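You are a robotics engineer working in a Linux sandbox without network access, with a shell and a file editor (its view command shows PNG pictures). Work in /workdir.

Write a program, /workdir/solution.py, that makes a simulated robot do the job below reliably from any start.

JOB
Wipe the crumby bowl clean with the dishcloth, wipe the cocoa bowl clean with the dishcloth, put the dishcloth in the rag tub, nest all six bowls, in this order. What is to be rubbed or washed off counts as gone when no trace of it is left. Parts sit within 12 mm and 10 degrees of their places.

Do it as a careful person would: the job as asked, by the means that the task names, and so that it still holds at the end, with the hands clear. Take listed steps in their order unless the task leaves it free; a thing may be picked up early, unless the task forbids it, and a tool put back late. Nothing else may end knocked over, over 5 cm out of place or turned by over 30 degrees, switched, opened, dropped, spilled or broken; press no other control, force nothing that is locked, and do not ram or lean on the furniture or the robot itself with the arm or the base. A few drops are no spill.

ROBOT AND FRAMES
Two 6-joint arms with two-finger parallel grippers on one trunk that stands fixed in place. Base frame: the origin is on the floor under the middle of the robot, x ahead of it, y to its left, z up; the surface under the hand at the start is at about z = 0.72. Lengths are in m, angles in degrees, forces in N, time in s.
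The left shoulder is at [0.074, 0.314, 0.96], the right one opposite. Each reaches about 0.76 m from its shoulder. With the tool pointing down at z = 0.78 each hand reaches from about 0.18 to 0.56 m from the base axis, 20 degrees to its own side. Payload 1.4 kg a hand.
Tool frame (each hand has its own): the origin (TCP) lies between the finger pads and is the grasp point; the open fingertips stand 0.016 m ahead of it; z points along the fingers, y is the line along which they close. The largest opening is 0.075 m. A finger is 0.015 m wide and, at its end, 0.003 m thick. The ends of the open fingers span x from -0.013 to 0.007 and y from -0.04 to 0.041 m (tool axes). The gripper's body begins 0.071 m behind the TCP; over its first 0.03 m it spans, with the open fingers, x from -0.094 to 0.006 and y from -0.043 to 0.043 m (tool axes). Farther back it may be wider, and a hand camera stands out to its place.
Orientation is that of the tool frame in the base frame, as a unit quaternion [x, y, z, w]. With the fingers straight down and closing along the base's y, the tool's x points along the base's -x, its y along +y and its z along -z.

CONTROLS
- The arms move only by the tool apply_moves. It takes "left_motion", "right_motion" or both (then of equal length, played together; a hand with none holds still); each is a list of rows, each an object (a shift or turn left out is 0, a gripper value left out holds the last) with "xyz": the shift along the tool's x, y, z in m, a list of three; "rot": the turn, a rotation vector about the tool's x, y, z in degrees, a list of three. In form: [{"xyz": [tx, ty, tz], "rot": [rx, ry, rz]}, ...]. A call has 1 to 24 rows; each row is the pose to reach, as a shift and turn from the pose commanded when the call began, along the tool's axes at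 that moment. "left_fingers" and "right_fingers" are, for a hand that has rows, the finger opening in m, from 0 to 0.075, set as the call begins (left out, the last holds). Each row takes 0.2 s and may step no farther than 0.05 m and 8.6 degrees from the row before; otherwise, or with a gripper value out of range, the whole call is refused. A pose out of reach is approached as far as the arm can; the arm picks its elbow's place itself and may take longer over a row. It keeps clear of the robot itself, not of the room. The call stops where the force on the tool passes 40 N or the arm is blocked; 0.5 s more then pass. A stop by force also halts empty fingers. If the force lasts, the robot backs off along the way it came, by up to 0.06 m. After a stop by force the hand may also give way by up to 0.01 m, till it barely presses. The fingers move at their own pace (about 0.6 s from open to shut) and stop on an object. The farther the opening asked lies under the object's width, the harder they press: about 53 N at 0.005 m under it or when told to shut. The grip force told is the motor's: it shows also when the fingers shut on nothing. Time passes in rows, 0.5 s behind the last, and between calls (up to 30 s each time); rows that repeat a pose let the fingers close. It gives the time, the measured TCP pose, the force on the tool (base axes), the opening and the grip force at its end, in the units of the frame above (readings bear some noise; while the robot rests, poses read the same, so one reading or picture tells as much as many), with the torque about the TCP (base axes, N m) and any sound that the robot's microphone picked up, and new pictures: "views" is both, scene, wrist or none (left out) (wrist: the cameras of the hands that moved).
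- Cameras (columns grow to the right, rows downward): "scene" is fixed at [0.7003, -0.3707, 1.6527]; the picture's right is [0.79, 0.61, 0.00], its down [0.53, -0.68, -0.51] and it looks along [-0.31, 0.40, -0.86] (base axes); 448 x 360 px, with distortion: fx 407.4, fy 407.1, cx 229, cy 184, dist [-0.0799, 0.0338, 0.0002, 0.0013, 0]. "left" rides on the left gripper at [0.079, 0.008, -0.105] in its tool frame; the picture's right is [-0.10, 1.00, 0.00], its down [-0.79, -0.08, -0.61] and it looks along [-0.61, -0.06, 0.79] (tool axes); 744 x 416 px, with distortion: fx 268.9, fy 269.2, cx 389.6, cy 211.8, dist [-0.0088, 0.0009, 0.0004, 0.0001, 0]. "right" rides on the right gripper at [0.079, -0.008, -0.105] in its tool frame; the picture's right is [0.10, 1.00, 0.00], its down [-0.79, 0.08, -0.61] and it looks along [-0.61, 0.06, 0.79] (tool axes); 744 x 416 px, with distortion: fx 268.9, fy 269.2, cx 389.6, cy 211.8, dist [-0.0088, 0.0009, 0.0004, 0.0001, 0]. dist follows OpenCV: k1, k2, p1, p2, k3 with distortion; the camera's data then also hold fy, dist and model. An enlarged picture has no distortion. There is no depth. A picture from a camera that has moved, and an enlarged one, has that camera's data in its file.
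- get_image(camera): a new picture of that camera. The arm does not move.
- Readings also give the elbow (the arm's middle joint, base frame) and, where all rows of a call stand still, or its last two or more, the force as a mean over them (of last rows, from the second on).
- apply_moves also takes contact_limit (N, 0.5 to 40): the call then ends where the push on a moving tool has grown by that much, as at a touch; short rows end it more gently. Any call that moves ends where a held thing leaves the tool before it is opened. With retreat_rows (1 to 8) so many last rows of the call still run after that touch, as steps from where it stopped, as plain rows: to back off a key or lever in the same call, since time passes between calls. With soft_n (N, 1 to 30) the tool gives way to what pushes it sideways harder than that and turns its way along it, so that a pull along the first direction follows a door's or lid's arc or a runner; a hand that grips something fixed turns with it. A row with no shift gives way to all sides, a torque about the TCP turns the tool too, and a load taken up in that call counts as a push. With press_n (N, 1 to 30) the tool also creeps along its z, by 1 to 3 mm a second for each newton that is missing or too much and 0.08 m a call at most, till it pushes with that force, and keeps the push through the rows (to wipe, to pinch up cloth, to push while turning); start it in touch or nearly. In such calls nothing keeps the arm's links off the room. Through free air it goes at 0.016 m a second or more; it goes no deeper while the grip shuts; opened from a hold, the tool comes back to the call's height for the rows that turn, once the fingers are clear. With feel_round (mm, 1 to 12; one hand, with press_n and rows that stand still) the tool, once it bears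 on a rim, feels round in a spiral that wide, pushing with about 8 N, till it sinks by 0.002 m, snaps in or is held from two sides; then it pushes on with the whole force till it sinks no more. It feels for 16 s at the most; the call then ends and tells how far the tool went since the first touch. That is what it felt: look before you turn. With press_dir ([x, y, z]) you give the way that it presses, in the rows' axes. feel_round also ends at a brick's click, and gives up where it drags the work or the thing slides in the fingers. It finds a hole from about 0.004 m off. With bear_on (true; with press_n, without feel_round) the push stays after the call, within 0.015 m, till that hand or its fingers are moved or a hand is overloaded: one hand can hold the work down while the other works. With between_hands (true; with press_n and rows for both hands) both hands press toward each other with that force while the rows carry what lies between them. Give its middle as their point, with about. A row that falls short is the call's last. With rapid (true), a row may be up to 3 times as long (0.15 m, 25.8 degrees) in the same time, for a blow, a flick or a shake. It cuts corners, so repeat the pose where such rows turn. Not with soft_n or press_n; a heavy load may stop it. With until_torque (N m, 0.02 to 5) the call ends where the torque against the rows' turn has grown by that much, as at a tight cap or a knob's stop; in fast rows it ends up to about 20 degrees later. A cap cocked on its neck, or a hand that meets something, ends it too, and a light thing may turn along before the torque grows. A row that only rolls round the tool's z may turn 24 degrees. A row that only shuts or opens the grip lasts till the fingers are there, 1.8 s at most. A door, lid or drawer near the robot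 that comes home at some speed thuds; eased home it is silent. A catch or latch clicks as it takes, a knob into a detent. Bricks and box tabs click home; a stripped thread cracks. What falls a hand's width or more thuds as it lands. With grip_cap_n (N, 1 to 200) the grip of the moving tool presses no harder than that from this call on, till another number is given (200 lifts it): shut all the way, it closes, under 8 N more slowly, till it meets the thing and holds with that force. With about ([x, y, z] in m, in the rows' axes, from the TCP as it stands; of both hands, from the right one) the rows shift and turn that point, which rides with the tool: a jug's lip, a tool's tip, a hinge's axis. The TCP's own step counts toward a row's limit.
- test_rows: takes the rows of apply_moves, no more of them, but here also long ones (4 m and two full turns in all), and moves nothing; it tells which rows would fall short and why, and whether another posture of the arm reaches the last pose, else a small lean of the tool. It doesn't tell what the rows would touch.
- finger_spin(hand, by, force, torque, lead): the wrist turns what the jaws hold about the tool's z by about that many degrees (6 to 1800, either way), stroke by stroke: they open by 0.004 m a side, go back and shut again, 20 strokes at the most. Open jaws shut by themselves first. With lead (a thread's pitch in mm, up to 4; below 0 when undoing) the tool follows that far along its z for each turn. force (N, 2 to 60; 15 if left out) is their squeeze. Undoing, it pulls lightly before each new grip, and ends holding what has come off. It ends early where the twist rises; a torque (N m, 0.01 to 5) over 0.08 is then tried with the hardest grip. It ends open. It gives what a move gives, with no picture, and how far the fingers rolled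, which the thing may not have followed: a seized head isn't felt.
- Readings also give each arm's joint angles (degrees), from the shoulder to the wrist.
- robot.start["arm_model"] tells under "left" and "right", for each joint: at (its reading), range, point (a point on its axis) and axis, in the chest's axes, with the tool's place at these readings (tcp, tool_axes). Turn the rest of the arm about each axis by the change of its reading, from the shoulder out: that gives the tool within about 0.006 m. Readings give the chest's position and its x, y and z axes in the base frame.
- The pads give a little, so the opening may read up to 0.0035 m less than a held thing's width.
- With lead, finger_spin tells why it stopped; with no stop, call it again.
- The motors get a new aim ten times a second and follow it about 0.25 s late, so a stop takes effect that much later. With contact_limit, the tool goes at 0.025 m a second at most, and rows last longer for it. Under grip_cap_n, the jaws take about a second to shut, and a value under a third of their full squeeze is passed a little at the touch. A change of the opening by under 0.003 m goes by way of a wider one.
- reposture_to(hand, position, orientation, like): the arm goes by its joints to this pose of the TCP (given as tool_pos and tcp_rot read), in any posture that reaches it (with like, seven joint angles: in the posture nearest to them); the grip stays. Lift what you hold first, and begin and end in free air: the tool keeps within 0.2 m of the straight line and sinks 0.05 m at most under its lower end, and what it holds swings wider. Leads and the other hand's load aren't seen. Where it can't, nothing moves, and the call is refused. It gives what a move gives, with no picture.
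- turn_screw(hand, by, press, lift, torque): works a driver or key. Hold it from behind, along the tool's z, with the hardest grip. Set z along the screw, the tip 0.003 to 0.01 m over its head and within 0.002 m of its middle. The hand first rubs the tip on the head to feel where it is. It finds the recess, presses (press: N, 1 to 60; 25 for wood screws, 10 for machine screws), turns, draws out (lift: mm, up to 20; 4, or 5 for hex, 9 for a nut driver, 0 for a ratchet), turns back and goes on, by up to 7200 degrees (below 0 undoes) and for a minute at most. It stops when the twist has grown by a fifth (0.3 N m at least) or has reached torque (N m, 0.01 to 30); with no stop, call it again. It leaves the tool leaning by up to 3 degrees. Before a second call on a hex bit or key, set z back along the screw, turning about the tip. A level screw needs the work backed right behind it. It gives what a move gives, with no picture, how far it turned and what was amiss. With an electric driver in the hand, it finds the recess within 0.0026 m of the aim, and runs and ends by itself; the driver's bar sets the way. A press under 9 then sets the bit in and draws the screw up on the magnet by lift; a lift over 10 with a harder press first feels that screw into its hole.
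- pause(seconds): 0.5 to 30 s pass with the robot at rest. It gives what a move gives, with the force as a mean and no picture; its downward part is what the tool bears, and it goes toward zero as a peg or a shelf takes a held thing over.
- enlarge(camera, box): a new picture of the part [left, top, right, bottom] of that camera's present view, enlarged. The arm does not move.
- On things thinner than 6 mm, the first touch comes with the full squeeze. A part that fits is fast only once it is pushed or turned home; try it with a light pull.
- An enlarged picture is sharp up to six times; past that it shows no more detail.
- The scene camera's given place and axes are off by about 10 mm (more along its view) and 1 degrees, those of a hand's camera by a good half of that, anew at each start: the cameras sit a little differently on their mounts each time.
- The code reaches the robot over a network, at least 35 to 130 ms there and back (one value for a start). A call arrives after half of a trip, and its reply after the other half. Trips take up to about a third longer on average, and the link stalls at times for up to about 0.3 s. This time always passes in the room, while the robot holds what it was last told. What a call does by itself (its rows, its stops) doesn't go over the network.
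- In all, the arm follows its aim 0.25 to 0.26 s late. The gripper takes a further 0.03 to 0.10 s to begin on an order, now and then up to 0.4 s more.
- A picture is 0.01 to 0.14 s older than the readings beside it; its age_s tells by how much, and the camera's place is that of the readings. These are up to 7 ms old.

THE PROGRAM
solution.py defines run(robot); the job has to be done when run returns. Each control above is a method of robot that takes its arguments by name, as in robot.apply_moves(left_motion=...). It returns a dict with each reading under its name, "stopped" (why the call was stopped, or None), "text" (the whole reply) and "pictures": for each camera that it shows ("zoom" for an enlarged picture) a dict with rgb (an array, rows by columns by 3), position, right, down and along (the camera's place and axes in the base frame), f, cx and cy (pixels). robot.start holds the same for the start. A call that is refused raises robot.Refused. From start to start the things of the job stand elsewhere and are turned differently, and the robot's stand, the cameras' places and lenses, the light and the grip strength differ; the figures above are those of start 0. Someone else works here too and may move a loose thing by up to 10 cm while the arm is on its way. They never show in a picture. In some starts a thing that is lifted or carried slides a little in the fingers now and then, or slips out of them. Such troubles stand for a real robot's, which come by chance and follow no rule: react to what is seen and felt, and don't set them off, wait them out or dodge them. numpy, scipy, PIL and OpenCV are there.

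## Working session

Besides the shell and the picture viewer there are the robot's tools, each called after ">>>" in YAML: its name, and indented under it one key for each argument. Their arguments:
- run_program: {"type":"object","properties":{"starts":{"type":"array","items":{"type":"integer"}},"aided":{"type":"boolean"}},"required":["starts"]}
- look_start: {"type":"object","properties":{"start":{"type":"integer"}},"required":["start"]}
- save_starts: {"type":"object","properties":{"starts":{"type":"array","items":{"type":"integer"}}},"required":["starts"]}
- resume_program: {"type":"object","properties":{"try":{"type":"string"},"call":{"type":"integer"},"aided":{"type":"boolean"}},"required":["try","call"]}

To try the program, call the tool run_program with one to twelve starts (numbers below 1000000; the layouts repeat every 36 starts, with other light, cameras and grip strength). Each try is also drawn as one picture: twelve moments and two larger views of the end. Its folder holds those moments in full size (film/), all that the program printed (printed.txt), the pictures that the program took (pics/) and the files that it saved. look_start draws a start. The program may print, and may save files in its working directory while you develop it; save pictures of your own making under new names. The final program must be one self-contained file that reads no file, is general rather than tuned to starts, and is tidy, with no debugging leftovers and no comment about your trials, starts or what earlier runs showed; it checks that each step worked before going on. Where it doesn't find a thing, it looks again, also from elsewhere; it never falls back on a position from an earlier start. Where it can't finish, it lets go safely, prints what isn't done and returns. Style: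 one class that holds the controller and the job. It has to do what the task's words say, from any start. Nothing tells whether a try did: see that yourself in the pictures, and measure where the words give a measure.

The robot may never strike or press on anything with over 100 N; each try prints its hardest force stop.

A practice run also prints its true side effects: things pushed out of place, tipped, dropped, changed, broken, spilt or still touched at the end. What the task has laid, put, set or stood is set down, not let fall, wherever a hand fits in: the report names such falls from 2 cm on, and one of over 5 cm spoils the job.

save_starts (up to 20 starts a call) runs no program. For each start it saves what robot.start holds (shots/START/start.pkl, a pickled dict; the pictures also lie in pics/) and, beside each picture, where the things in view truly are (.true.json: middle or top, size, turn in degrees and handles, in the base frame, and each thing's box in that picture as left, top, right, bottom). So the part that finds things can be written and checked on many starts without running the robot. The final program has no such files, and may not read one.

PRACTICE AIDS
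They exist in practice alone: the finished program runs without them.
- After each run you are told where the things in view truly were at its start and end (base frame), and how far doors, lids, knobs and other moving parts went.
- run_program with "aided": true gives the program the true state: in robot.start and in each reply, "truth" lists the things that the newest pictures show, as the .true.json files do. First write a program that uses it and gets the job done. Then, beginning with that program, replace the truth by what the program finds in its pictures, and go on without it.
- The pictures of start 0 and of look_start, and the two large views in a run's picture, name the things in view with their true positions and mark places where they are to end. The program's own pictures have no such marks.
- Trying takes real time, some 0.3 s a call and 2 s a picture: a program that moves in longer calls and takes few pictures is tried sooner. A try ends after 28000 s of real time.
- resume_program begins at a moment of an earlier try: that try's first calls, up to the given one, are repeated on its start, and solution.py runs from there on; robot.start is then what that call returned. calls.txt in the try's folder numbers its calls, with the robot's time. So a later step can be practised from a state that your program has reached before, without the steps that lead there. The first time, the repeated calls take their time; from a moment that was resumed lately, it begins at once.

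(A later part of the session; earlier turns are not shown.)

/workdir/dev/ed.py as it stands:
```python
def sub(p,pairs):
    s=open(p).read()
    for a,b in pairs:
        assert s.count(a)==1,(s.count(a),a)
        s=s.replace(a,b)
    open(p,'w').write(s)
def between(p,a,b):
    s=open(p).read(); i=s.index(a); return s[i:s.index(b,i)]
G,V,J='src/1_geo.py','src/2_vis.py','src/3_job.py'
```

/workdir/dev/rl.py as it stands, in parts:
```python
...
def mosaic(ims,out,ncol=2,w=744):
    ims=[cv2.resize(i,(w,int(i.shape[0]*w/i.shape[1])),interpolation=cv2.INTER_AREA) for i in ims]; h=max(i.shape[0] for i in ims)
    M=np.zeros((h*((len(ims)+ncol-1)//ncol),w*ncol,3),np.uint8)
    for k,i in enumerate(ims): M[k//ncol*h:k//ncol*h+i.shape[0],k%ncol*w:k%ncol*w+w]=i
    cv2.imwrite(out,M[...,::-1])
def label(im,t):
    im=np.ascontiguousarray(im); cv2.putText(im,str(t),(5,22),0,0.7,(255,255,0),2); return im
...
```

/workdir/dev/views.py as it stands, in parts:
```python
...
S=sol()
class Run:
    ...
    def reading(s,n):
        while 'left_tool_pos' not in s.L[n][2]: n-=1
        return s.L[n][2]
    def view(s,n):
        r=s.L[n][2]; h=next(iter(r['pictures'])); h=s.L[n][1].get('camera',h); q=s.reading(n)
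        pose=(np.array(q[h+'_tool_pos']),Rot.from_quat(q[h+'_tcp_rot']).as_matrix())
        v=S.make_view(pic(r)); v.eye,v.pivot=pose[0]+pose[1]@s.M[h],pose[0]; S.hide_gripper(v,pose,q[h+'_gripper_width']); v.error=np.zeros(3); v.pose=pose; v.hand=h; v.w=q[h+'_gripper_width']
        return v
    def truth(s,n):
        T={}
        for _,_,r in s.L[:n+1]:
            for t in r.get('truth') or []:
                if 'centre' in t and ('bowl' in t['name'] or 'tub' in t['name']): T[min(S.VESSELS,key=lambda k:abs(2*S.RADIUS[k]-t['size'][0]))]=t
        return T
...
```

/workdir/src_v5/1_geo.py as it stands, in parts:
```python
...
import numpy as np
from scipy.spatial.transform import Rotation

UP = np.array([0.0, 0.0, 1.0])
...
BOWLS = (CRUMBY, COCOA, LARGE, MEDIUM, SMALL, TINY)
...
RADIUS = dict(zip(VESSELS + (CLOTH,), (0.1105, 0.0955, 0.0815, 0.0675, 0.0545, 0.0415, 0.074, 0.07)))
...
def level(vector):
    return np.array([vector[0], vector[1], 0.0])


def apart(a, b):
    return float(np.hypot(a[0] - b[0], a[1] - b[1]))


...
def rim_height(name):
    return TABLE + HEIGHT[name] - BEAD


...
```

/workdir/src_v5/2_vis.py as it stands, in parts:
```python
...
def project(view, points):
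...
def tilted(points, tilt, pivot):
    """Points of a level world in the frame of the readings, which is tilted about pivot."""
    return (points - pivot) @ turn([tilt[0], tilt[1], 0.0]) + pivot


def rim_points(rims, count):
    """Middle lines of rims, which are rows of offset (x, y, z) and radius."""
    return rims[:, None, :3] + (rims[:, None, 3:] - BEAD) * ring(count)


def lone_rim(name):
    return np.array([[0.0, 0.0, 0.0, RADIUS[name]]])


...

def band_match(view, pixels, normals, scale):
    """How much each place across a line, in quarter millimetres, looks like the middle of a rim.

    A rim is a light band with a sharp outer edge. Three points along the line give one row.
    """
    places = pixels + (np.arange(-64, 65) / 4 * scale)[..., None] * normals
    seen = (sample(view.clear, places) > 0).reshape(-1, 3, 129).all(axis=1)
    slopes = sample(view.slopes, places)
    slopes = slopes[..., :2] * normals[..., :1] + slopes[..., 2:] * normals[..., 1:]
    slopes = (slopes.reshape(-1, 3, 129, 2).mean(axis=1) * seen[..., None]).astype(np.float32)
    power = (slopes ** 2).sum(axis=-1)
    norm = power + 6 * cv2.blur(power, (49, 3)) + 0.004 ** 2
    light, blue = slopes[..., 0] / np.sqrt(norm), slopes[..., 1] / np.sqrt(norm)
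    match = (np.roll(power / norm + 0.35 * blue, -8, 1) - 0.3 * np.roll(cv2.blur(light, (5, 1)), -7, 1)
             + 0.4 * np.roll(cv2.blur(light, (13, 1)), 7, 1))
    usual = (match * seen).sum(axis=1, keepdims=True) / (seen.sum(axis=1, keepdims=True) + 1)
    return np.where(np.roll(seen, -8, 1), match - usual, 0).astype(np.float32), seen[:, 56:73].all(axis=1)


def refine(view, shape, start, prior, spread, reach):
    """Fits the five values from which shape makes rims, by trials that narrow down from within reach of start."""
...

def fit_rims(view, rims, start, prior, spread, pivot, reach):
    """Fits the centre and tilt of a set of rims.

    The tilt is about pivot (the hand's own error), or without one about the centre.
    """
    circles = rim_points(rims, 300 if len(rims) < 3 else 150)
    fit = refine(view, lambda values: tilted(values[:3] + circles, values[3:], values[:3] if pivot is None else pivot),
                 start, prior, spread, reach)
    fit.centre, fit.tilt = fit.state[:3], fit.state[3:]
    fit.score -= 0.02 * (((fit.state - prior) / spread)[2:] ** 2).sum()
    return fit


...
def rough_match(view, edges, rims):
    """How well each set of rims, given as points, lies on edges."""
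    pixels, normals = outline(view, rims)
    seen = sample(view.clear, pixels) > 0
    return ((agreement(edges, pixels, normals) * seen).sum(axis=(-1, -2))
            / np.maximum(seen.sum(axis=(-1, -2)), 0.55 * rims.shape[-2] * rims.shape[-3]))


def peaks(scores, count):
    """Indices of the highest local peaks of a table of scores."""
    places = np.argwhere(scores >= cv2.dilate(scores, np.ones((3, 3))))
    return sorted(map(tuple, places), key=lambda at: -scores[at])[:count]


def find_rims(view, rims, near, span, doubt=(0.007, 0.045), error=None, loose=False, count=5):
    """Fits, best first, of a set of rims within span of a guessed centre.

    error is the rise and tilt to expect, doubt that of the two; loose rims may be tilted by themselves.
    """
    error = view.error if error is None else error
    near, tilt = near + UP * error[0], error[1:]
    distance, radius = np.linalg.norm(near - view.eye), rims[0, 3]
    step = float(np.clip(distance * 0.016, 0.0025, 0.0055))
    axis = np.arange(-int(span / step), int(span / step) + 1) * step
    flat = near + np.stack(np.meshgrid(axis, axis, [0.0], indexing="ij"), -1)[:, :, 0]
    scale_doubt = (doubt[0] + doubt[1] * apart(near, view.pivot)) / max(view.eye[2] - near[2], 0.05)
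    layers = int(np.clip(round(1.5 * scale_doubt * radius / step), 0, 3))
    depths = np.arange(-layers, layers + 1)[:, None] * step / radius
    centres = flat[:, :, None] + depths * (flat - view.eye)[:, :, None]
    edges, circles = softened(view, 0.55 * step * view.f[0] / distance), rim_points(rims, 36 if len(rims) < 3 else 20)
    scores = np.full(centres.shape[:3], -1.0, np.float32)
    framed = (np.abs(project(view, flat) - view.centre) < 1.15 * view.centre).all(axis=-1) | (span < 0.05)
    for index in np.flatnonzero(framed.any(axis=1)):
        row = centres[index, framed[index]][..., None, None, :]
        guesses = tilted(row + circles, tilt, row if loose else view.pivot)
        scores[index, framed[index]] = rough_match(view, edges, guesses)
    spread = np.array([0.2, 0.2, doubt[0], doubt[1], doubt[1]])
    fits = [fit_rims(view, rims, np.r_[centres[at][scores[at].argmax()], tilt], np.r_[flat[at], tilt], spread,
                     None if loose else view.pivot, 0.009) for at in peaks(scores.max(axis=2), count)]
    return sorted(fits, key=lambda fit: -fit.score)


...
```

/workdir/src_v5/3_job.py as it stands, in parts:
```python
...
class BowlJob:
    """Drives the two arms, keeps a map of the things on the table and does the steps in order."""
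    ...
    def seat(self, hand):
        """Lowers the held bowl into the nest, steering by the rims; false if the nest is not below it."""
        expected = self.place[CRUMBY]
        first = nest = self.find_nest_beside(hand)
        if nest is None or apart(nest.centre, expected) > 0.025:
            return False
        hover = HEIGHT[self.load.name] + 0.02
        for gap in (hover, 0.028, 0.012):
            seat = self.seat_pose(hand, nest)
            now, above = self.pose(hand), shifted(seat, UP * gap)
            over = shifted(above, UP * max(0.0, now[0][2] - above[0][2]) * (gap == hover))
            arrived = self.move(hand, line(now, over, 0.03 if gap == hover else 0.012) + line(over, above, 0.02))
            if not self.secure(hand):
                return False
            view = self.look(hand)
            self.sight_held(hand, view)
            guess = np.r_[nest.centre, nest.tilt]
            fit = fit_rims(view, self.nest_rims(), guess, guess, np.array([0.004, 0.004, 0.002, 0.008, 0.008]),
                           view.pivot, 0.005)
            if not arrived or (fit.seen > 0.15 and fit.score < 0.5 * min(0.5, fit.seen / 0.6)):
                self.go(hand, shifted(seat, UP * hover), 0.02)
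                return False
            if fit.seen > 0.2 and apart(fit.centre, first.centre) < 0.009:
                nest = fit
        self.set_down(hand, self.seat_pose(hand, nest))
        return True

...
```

```bash
cd /workdir && awk '/plan_grip cocoa/{f=1} f{print} /sits_in_nest cocoa/{exit}' runs/013_start15/dbg.txt | cut -c1-200
```

```text
56-56 t111 plan_grip cocoa bowl -> (right, 4.974, -1, 0.506) 
56-57 t114 move right -> True err[-5.5, 0.6, 2.0] z0.8645 w0.0382 
58-58 t114 sight cocoa bowl -> fit[263.9, -128.5, 769.5] tilt[0.6, -6.2] s0.80 v0.75 err[0.9, -0.5, -2.5] E-1,2.1,-3.8
58-59 t116 move right -> True err[1.0, 1.1, -2.1] z0.7942 w0.0382 
60-60 t116 sight cocoa bowl -> fit[264.2, -128.8, 776.3] tilt[2.7, -6.9] s0.83 v0.70 err[1.2, -0.8, 4.3] E1,2.4,-5.0
60-61 t117 move right -> True err[1.8, -1.5, -2.3] z0.7664 w0.0382 
61-62 t118 move right -> True err[0.1, -0.2, 0.1] z0.7688 w0.0382 
63-64 t121 move right -> True err[1.4, -1.2, -1.8] z0.7919 w0.0057 
65-65 t121 sight_held right -> None p[-7.7, -0.9, -6.3] a[30.4, 0.7] w0.0057 F56.8
56-65 t121 pick_bowl cocoa bowl -> right 
65-67 t125 move right -> True err[-7.0, -10.5, -7.1] z0.8477 w0.0057 
65-67 t125 carry right -> True 
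67-68 t127 move right -> True err[-1.9, 1.0, 2.6] z0.8627 w0.0057 
69-69 t127 sight_held right -> None p[-7.3, 1.1, -5.6] a[31.1, 0.2] w0.0057 F56.4
69-69 t127 sight_nest -> fit[437.7, 70.5, 768.4] tilt[3.6, -3.6] s0.86 v0.41 err[7.7, -0.5, -9.1] E1,2.4,-5.0
69-69 t127 seat_pose right -> fit[437.7, 70.5, 768.4] tilt[3.6, -3.6] s0.86 v0.41 err[7.7, -0.5, -9.1]
69-70 t129 move right -> True err[2.5, 2.0, -2.5] z0.8387 w0.0057 
71-71 t129 sight_held right -> None p[-7.6, 0.1, -6.4] a[30.9, 0.5] w0.0057 F57.3
71-71 t129 seat_pose right -> fit[440.2, 67.9, 768.2] tilt[3.8, -3.5] s0.42 v0.24 err[10.2, -3.1, -9.3]
71-72 t131 move right -> True err[-0.8, 2.6, 3.5] z0.7981 w0.0057 
73-73 t131 sight_held right -> None p[-8.0, -0.2, -6.4] a[31.0, 0.7] w0.0057 F57.0
73-73 t131 seat_pose right -> fit[440.2, 67.9, 768.2] tilt[3.8, -3.5] s0.42 v0.24 err[10.2, -3.1, -9.3]
73-74 t133 move right -> True err[0.1, 2.5, 1.4] z0.7802 w0.0057 
75-75 t133 sight_held right -> None p[-7.5, 0.2, -6.0] a[30.9, 0.5] w0.0057 F56.9
75-75 t133 seat_pose right -> fit[440.2, 67.9, 768.2] tilt[3.8, -3.5] s0.42 v0.24 err[10.2, -3.1, -9.3]
75-76 t134 move right -> True err[3.4, 3.6, 2.4] z0.7744 w0.0057 
76-77 t135 move right -> True err[2.3, 4.0, 3.2] z0.7736 w0.0057 
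77-78 t136 let_go right 0.015 -> None TRUE [0.431, 0.073] [5, 12, 3]t1
78-79 t138 move right -> True err[4.6, 3.6, 3.1] z0.8487 w0.0146 
75-79 t138 set_down right -> None TRUE [0.431, 0.073] [5, 11, 2]t2
67-79 t138 seat right -> True 
56-79 t138 transfer cocoa bowl -> True 
79-80 t140 move right -> True err[0.7, -1.5, -1.5] z0.9087 w0.0741 
81-81 t140 sight_nest -> fit[438.3, 62.6, 770.9] tilt[2.7, -2.4] s0.70 v0.89 err[7.3, -10.4, -6.6] E-2,2.5,-4.0
79-81 t140 sits_in_nest cocoa bowl -> True [3, 9] TRUE [0.431, 0.073] [5, 11, 2]t2
```

```bash
cd /workdir && cat > dev/nestset.py <<'E'
import sys; sys.path.insert(0,'dev')
from views import *
def nest_views(runs=None):
    out=[]
    for run in runs or sorted(d for d in os.listdir('runs') if d[:3] in ('009','010','013')):
        try: R=Run(run)
        except Exception as e: continue
        for n,(name,k,r) in enumerate(R.L):
            if name!='get_image' or k['camera']=='scene' or k['camera'] not in R.M: continue
            q=R.reading(n); h=k['camera']
            if q[h+'_gripper_width']<0.07: continue
            T=R.truth(n)
            if S.CRUMBY not in T: continue
            c=np.array(T[S.CRUMBY]['centre'])
            names=[b for b in S.BOWLS if b in T and S.apart(T[b]['centre'],c)<0.02]
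            if len(names)<2 or names!=list(S.BOWLS[:len(names)]): continue
            if S.apart(q[h+'_tool_pos'],c)>0.16 or q[h+'_tool_pos'][2]>0.96: continue
            out.append((run,n,R,names,T))
    return out
if __name__=='__main__':
    V=nest_views(); print(len(V))
    from collections import Counter; print(Counter(v[0] for v in V))
E
OMP_NUM_THREADS=1 python dev/nestset.py
```

```text
41
Counter({'009_start5': 6, '009_start10': 5, '009_start17': 5, '013_start15': 5, '013_start24': 5, '013_start29': 5, '013_start2': 4, '009_start0': 3, '009_start23': 2, '009_start2': 1})
```

```bash
cd /workdir && PYTHONPATH=dev python - <<'E'
from ed import *
sub(G,[("from scipy.spatial.transform import Rotation\n","from scipy.ndimage import maximum_filter\nfrom scipy.spatial.transform import Rotation\n")])
sub(V,[("    places = np.argwhere(scores >= cv2.dilate(scores, np.ones((3, 3))))\n","    places = np.argwhere(scores >= maximum_filter(scores, 3))\n"),
("def find_rims(view, rims, near, span, doubt=(0.007, 0.045), error=None, loose=False, count=5):","def find_rims(view, rims, near, span, doubt=(0.007, 0.045), error=None, count=5):"),
("    error is the rise and tilt to expect, doubt that of the two; loose rims may be tilted by themselves.\n","    error is the rise and tilt to expect in the hand's readings, doubt that of the two.\n"),
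("        guesses = tilted(row + circles, tilt, row if loose else view.pivot)\n        scores[index, framed[index]] = rough_match(view, edges, guesses)\n","        scores[index, framed[index]] = rough_match(view, edges, tilted(row + circles, tilt, view.pivot))\n"),
("""    fits = [fit_rims(view, rims, np.r_[centres[at][scores[at].argmax()], tilt], np.r_[flat[at], tilt], spread,
                     None if loose else view.pivot, 0.009) for at in peaks(scores.max(axis=2), count)]
""","""    fits = [fit_rims(view, rims, np.r_[centres[at], tilt], np.r_[flat[at[:2]], tilt], spread, 0.009)
            for at in peaks(scores, count)]
"""),
('''def fit_rims(view, rims, start, prior, spread, pivot, reach):
    """Fits the centre and tilt of a set of rims.

    The tilt is about pivot (the hand's own error), or without one about the centre.
    """
    circles = rim_points(rims, 300 if len(rims) < 3 else 150)
    fit = refine(view, lambda values: tilted(values[:3] + circles, values[3:], values[:3] if pivot is None else pivot),
                 start, prior, spread, reach)
''','''def fit_rims(view, rims, start, prior, spread, reach):
    """Fits the centre of a set of level rims and the tilt of the hand's readings."""
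    circles = rim_points(rims, 300 if len(rims) < 3 else 150)
    fit = refine(view, lambda values: tilted(values[:3] + circles, values[3:], view.pivot), start, prior, spread, reach)
''')])
sub(J,[("""np.array([0.004, 0.004, 0.002, 0.008, 0.008]),
                           view.pivot, 0.005)""","""np.array([0.004, 0.004, 0.002, 0.008, 0.008]), 0.005)""")])
E
cat > dev/t_nest.py <<'E'
import sys,time; sys.path.insert(0,'dev')
from nestset import *
g=np.random.default_rng(1)
depth=S.BowlJob.nest_depth
E=[]
for run,n,R,names,T in nest_views():
    v=R.view(n); c=np.array(T[S.CRUMBY]['centre'])
    tr=np.array([(np.array(T[b]['centre'])-c)[:2] for b in names])
    near=S.level(c)+S.level(g.normal(size=2))*0.008+S.UP*S.rim_height(S.CRUMBY)
    off=np.vstack([tr[:-1]+g.normal(size=(len(names)-1,2))*0.002,tr[-2:-1]]); off[0]=0
    rims=np.array([[*o,depth(b)[2],S.RADIUS[b]] for o,b in zip(off,names)])
    t=time.process_time()
    fit=S.find_rims(v,rims,near,0.03,doubt=(0.008,0.06))[0]; s0=fit.score
    res=[]
    for it in range(2):
        singles=[S.find_rims(v,S.lone_rim(b),fit.centre+r[:3],0.012 if it==0 else 0.005,(0.0007,0.003),np.r_[0,fit.tilt],count=2)[0] for b,r in zip(names,rims)]
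        for r,f in zip(rims,singles):
            if f.score>0.35: r[:2]=(f.centre-fit.centre)[:2]
        centre=fit.centre+S.level(rims[0]); rims[:,:2]-=rims[0,:2].copy()
        res.append(rims[:,:2]-tr)
        gs=np.r_[centre,fit.tilt]; fit=S.fit_rims(v,rims,gs,gs,np.array([.01,.01,.006,.04,.04]),0.004)
    E.append([np.linalg.norm(r[1:],axis=1).max() for r in res])
    print(run,n,f's{s0:.2f}>{fit.score:.2f}',np.round((fit.centre-c)[:2]*1000),np.round(np.degrees(fit.tilt),1),' '.join(f'{f.score:.2f}' for f in singles),'|',*[np.round(e*1000).astype(int).tolist() for e in res[1][1:]],f'{time.process_time()-t:.1f}s')
print(np.round(np.percentile(np.array(E)*1000,[50,90,100],axis=0),1))
E
OMP_NUM_THREADS=1 python dev/t_nest.py
```

```text
009_start0 38 s0.66>0.80 [-3.  5.] [-4.4  1.4] 0.61 0.97 | [2, 0] 0.6s
009_start0 242 s0.73>0.90 [ 6. -2.] [-1.9 -2.8] 0.91 0.95 0.94 | [-1, 1] [-1, 1] 0.7s
009_start0 269 s0.67>0.84 [-3. -1.] [-1.6 -1. ] 0.63 0.94 0.88 0.87 | [3, 2] [3, 1] [2, 1] 1.1s
009_start10 62 s0.74>0.86 [1. 0.] [1.  0.6] 0.66 1.01 | [4, 0] 0.6s
009_start10 93 s0.72>0.83 [-4.  1.] [ 0.2 -1. ] 0.61 0.92 0.91 | [2, -1] [2, -1] 0.7s
009_start10 120 s0.73>0.95 [ 5. -3.] [-1.2 -1. ] 0.87 0.96 0.96 1.00 | [-1, 0] [-1, -1] [-1, 0] 1.3s
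009_start10 149 s0.76>0.86 [ 3. -0.] [-0.7 -0.3] 0.73 0.88 0.93 0.90 0.93 | [-1, 1] [-2, 1] [-3, 1] [-2, 1] 1.2s
009_start10 177 s0.70>0.79 [ 4. -0.] [-0.8 -1. ] 0.56 0.95 0.93 0.85 0.75 0.65 | [-2, 0] [-3, -1] [-4, 0] [-2, 2] [-2, 1] 1.5s
009_start17 37 s0.66>0.77 [-3. -5.] [ 0.6 -2.8] 0.59 0.94 | [3, -1] 0.6s
009_start17 65 s0.85>0.85 [0. 6.] [-1.2 -1.5] 0.50 0.97 0.98 | [1, 1] [1, 0] 0.8s
009_start17 93 s0.65>0.85 [1. 4.] [-1.7 -1.6] 0.53 0.93 0.92 0.93 | [-1, 2] [-1, 1] [-1, 0] 0.8s
009_start17 121 s0.67>0.97 [7. 1.] [-3.6 -2.7] 0.96 0.92 0.98 0.99 1.01 | [0, 2] [0, 1] [0, 2] [1, 0] 1.3s
009_start17 151 s0.63>0.85 [-3. -2.] [ 1. -3.] 0.56 0.95 0.93 0.88 0.88 0.86 | [4, -1] [3, 0] [3, 0] [4, 0] [3, 0] 1.6s
009_start2 51 s0.58>0.76 [-1. 13.] [0.3 5. ] 0.69 0.73 | [-2, -1] 0.8s
009_start23 101 s0.73>0.83 [2. 2.] [ 2.2 -1.8] 0.73 0.97 | [0, 1] 0.6s
009_start23 128 s0.74>0.88 [1. 2.] [ 2.3 -1.3] 0.61 1.00 0.96 | [-1, 0] [-1, 0] 0.8s
009_start5 45 s0.76>0.80 [-5. -1.] [-1.3  0.6] 0.62 0.97 | [4, 0] 0.6s
009_start5 73 s0.71>0.93 [ 4. -5.] [-1.3 -0.1] 0.82 0.98 1.01 | [0, 1] [-1, 1] 0.7s
009_start5 100 s0.86>0.95 [ 5. -6.] [-1.4 -0.4] 0.84 0.98 0.99 1.00 | [-1, 2] [-2, 1] [-2, 1] 1.1s
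009_start5 130 s0.72>0.89 [-5. -5.] [-2.3  0.7] 0.63 0.98 0.95 0.90 0.94 | [3, 2] [3, 1] [3, 0] [3, 1] 1.3s
009_start5 158 s0.74>0.84 [ 1. -2.] [-1.9  2. ] 0.46 0.95 0.93 0.92 0.88 0.78 | [-2, 0] [-2, 0] [-3, -1] [-2, 0] [-3, 0] 1.6s
009_start5 160 s0.69>0.84 [-0. -1.] [-1.7  1.8] 0.49 0.97 0.93 0.88 0.90 0.84 | [-1, 0] [-1, 0] [-1, -1] [-1, 0] [-1, 0] 1.5s
013_start15 81 s0.54>0.72 [  1. -17.] [ 1.  -1.5] 0.55 0.87 | [3, 1] 0.6s
013_start15 107 s0.69>0.83 [-1.  4.] [-1.7 -3.1] 0.57 0.88 0.94 | [-2, -1] [-3, 0] 0.7s
013_start15 133 s0.65>0.84 [-1.  3.] [-1.7 -2.6] 0.58 0.89 0.93 0.90 | [-2, -1] [-2, 0] [-3, 1] 0.8s
013_start15 159 s0.64>0.84 [-1.  4.] [-1.9 -3.4] 0.61 0.85 0.92 0.88 0.92 | [-2, -1] [-3, 0] [-3, 0] [-3, 0] 1.1s
013_start15 186 s0.60>0.84 [-2.  3.] [-2.2 -2.6] 0.52 0.91 0.91 0.89 0.90 0.89 | [-3, -2] [-3, -1] [-3, -1] [-3, -1] [-2, -1] 1.4s
013_start2 109 s0.61>0.82 [-2. 10.] [-0.7  4. ] 0.79 0.89 | [1, -2] 1.0s
013_start2 139 s0.52>0.69 [ 2. -7.] [4.4 4.2] 0.67 0.76 0.64 | [-5, -5] [-5, -7] 0.8s
013_start2 142 s0.59>0.89 [ -4. -20.] [-0.2  5.4] 0.87 0.96 0.87 | [0, 1] [0, -1] 0.9s
013_start2 144 s0.57>0.82 [ -4. -21.] [1.4 5.6] 0.69 0.92 0.80 | [0, 1] [-1, -1] 0.7s
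013_start24 126 s0.80>0.79 [2. 7.] [0.9 1.4] 0.72 0.89 | [-2, -1] 0.5s
013_start24 151 s0.68>0.86 [-2. -1.] [1.7 2.2] 0.90 0.95 0.75 | [-1, 1] [-1, 1] 0.9s
013_start24 179 s0.67>0.88 [-4. -6.] [0.3 2.6] 0.97 0.97 0.94 0.56 | [0, 0] [1, 0] [2, 1] 1.2s
013_start24 208 s0.78>0.96 [-1. -2.] [1.7 2. ] 0.75 1.03 1.01 1.00 1.03 | [-1, 1] [-1, 1] [-2, 1] [-1, 1] 1.4s
013_start24 234 s0.66>0.96 [-3. -4.] [1.3 2.6] 0.76 1.00 1.00 0.99 1.02 0.97 | [-1, 0] [-1, 1] [-2, 0] [-1, 1] [-1, 0] 1.5s
013_start29 86 s0.72>0.86 [-2.  7.] [0.4 2. ] 0.71 0.96 | [-1, 0] 0.5s
013_start29 116 s0.71>0.89 [-2.  6.] [0.5 1.9] 0.70 0.96 0.96 | [-1, 0] [-2, 0] 0.9s
013_start29 141 s0.62>0.81 [-1. -7.] [-0.5  2.8] 0.45 0.92 0.88 0.89 | [-2, -2] [-3, -2] [-3, -2] 1.0s
013_start29 181 s0.68>0.93 [-2. -9.] [0.4 1.8] 0.91 0.96 0.96 0.94 0.94 | [1, 0] [0, 0] [0, 1] [0, 1] 1.5s
013_start29 212 s0.71>0.89 [-3.  5.] [-0.4  2.6] 0.69 0.97 0.95 0.92 0.92 0.85 | [-1, 0] [-2, 0] [-2, 0] [-1, 0] [-2, 0] 1.4s
[[2.4 2.2]
 [3.4 3.7]
 [7.9 8.3]]
```

```bash
cd /workdir && cat > dev/t_nest2.py <<'E'
import sys,time; sys.path.insert(0,'dev')
from nestset import *
depth=S.BowlJob.nest_depth
want={('009_start10',62),('009_start5',45),('013_start15',186),('013_start2',139),('009_start17',151),('013_start29',141)}
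ims=[]
for run,n,R,names,T in nest_views({w[0] for w in want}):
    if (run,n) not in want: continue
    v=R.view(n); c=np.array(T[S.CRUMBY]['centre'])
    tr=np.array([(np.array(T[b]['centre'])-c)[:2] for b in names])
    near=S.level(c)+S.UP*S.rim_height(S.CRUMBY)
    rims=np.array([[*o,depth(b)[2],S.RADIUS[b]] for o,b in zip(tr,names)])
    fit=S.find_rims(v,rims,near,0.03,doubt=(0.008,0.06))[0]
    f=S.find_rims(v,S.lone_rim(S.CRUMBY),fit.centre,0.012,(0.0007,0.003),np.r_[0,fit.tilt],count=2)[0]
    print(run,n,fit.score,f.score,f.seen,np.round((f.centre-fit.centre)*1000,1))
    px=S.project(v,fit.rim); x0,y0=(px.min(0)-15).clip(0).astype(int); x1,y1=(px.max(0)+15).astype(int)
    im=cv2.resize((255*(v.rgb/255)**0.7).astype(np.uint8)[y0:y1,x0:x1],None,fx=3,fy=3,interpolation=cv2.INTER_CUBIC)
    for r,col in ((fit.rim,(0,255,0)),(f.rim,(255,0,0))):
        for p in (S.project(v,r)[::3]-[x0,y0]+.5)*3: cv2.circle(im,tuple(np.round(p).astype(int).tolist()),1,col,-1)
    ims.append(label(im,f'{run} {n}'))
mosaic(ims,'dev/a.png',3,640)
E
OMP_NUM_THREADS=1 python dev/t_nest2.py
```

```text
009_start10 62 0.8242006481826228 0.600113682558139 0.74 [ 1.   0.7 -1.8]
013_start29 141 0.7452145169176144 0.47880686104270365 0.87 [ 2.   2.1 -2.1]
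013_start15 186 0.7538886647069508 0.5213212132099746 0.84 [ 2.9  1.4 -0.6]
009_start5 45 0.7664957140490449 0.6228218144640019 0.68 [ 1.8  1.4 -1.6]
009_start17 151 0.8209688675343555 0.5019297087634043 0.69 [ 2.1  0.1 -2. ]
013_start2 139 0.6251887591064925 0.6017796486361495 0.71 [-1.1  0.4 -0.8]
```

View /workdir/dev/a.png

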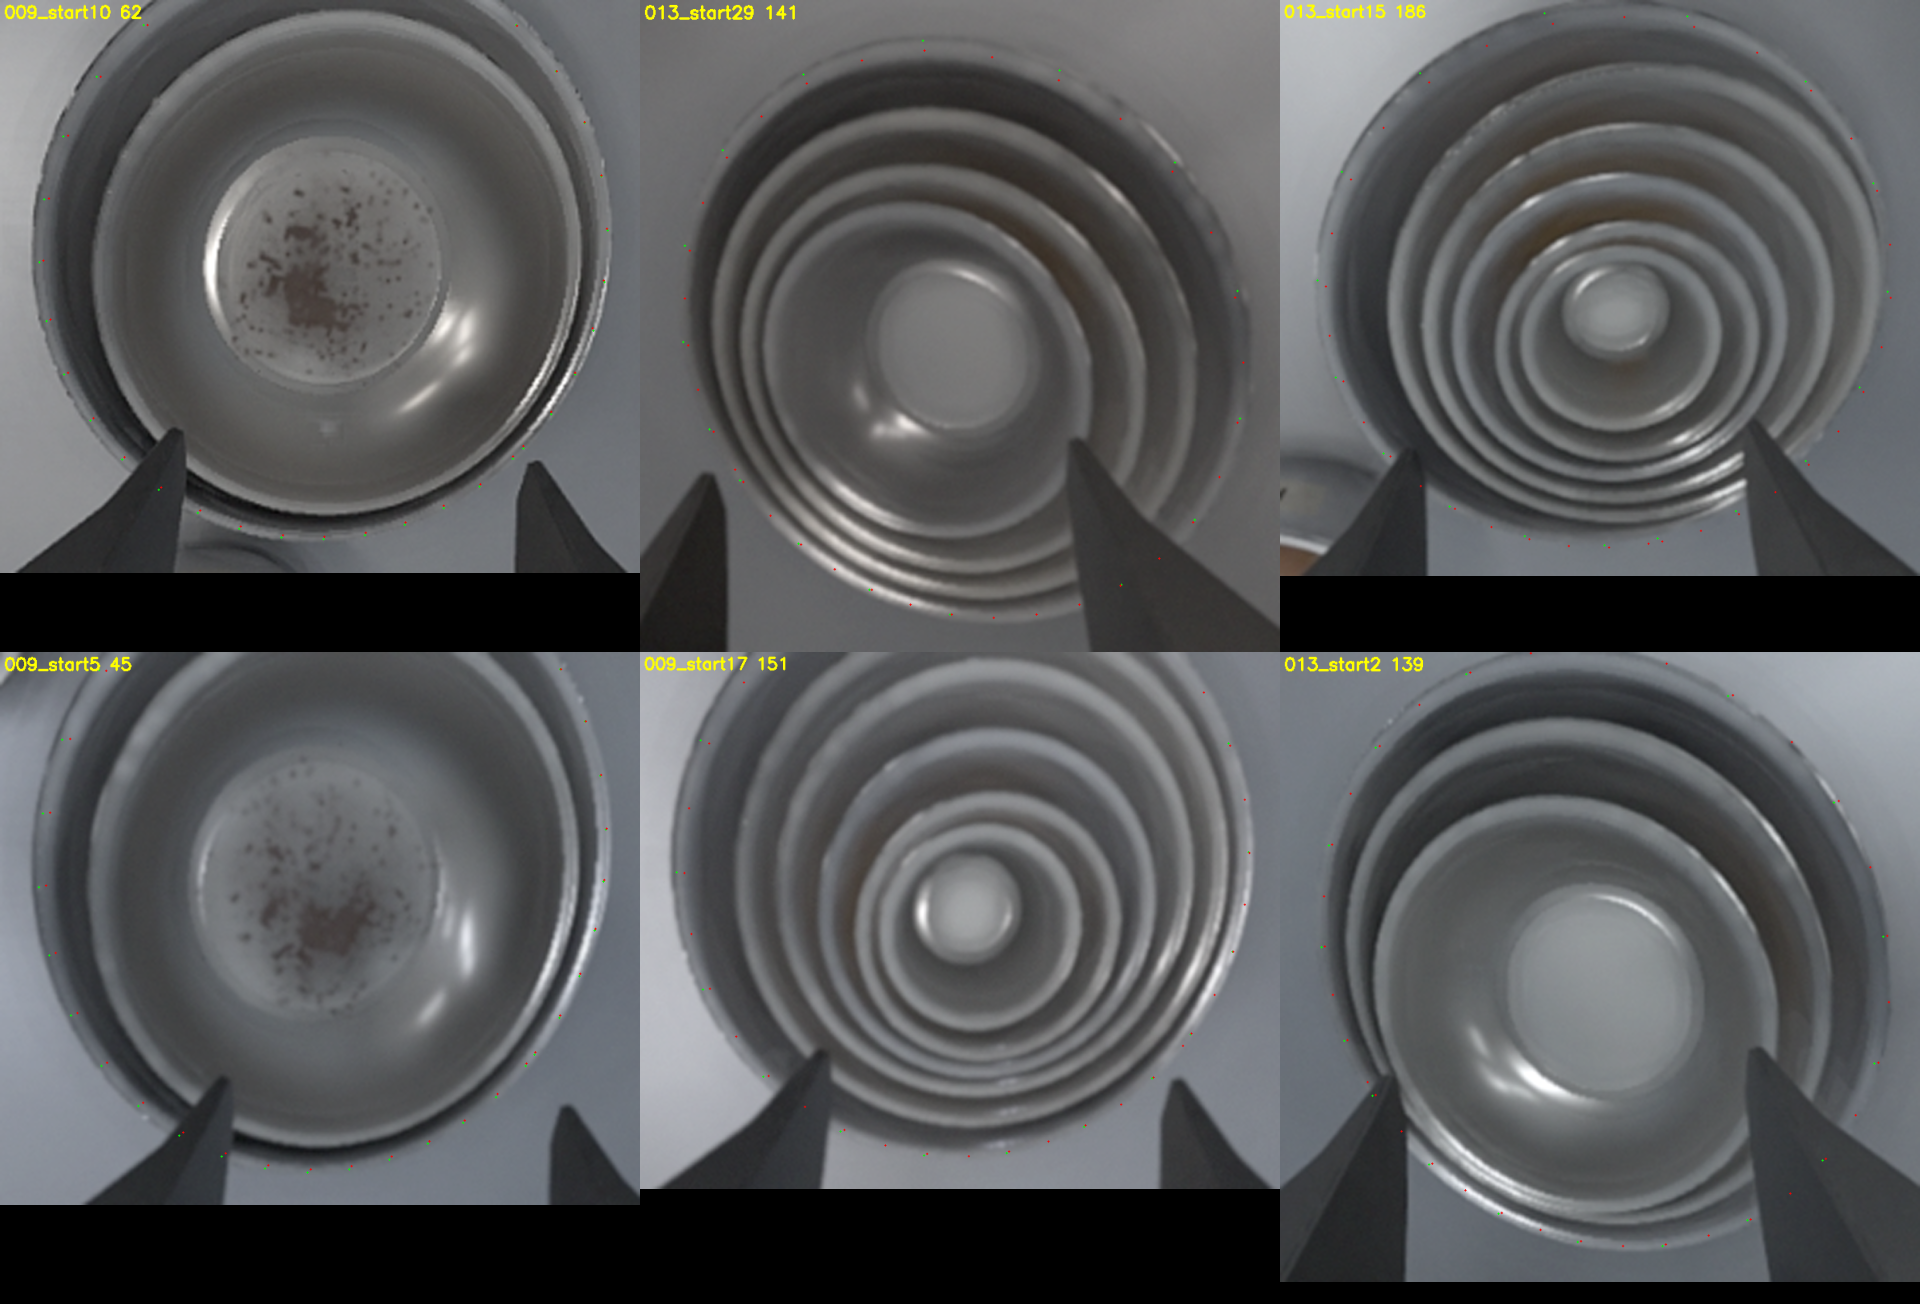

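```bash
cd /workdir && cat > dev/t_nest3.py <<'E'
import sys,time; sys.path.insert(0,'dev')
from nestset import *
import inspect
depth=S.BowlJob.nest_depth
src=inspect.getsource(S.band_match); orig=S.band_match
def variant(a,b,c,d):
    s=src.replace("np.roll(power / norm + 0.35 * blue, -8, 1) - 0.3 *",f"np.roll({a}*power / norm + {b} * blue, -8, 1) - {c} *").replace("+ 0.4 * np.roll",f"+ {d} * np.roll")
    assert s!=src
    ns=dict(S.__dict__); exec(s,ns); return ns['band_match']
VAR={'orig':orig,'signed':variant(0,0,0.3,0.8),'signed+blue':variant(0,0.35,0.3,0.8),'half':variant(0.4,0.2,0.3,0.8),'inner':variant(0,0,0,1.2),'half2':variant(0.6,0.35,0.3,1.0)}
g=np.random.default_rng(1); E={k:[] for k in VAR}
for run,n,R,names,T in nest_views():
    v=R.view(n); c=np.array(T[S.CRUMBY]['centre'])
    tr=np.array([(np.array(T[b]['centre'])-c)[:2] for b in names])
    near=S.level(c)+S.level(g.normal(size=2))*0.008+S.UP*S.rim_height(S.CRUMBY)
    off=np.vstack([tr[:-1]+g.normal(size=(len(names)-1,2))*0.002,tr[-2:-1]]); off[0]=0
    for k,f in VAR.items():
        S.band_match=f
        rims=np.array([[*o,depth(b)[2],S.RADIUS[b]] for o,b in zip(off,names)])
        fit=S.find_rims(v,rims,near,0.03,doubt=(0.008,0.06))[0]
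        for it in range(2):
            singles=[S.find_rims(v,S.lone_rim(b),fit.centre+r[:3],0.012 if it==0 else 0.005,(0.0015,0.003),np.r_[0,fit.tilt],count=2)[0] for b,r in zip(names,rims)]
            for r,f in zip(rims,singles): r[:2]=(f.centre-fit.centre)[:2]
            centre=fit.centre+S.level(rims[0]); rims[:,:2]-=rims[0,:2].copy()
            gs=np.r_[centre,fit.tilt]; fit=S.fit_rims(v,rims,gs,gs,np.array([.01,.01,.006,.04,.04]),0.004)
        e=(rims[:,:2]-tr)*1000
        E[k].append([np.linalg.norm(e[-1]),np.linalg.norm(e[-1]-e[-2]),singles[0].score,singles[-1].score])
for k in E: print(k,np.round(np.percentile(np.array(E[k]),[0,50,90,100],axis=0).T,2).tolist())
E
OMP_NUM_THREADS=1 python dev/t_nest3.py
```

```text
orig [[0.3, 2.04, 3.2, 5.8], [0.22, 0.92, 2.06, 3.11], [0.53, 0.73, 0.94, 0.98], [0.69, 0.92, 1.0, 1.03]]
signed [[0.46, 1.77, 3.78, 5.89], [0.18, 0.95, 2.89, 5.11], [0.51, 0.72, 0.83, 0.85], [0.5, 0.74, 0.85, 0.87]]
signed+blue [[0.19, 1.59, 4.82, 6.21], [0.15, 1.03, 3.02, 4.91], [0.58, 0.75, 0.85, 0.87], [0.33, 0.74, 0.85, 0.87]]
half [[0.09, 1.85, 3.48, 5.46], [0.23, 0.93, 2.74, 5.32], [0.55, 0.75, 0.92, 0.95], [0.63, 0.85, 0.94, 0.96]]
inner [[0.27, 1.48, 4.58, 5.55], [0.13, 1.37, 2.74, 5.74], [0.55, 0.78, 0.83, 0.85], [0.53, 0.72, 0.8, 0.85]]
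half2 [[0.52, 2.06, 3.48, 3.91], [0.12, 1.07, 2.24, 3.91], [0.59, 0.82, 1.02, 1.05], [0.57, 0.92, 1.03, 1.07]]
```

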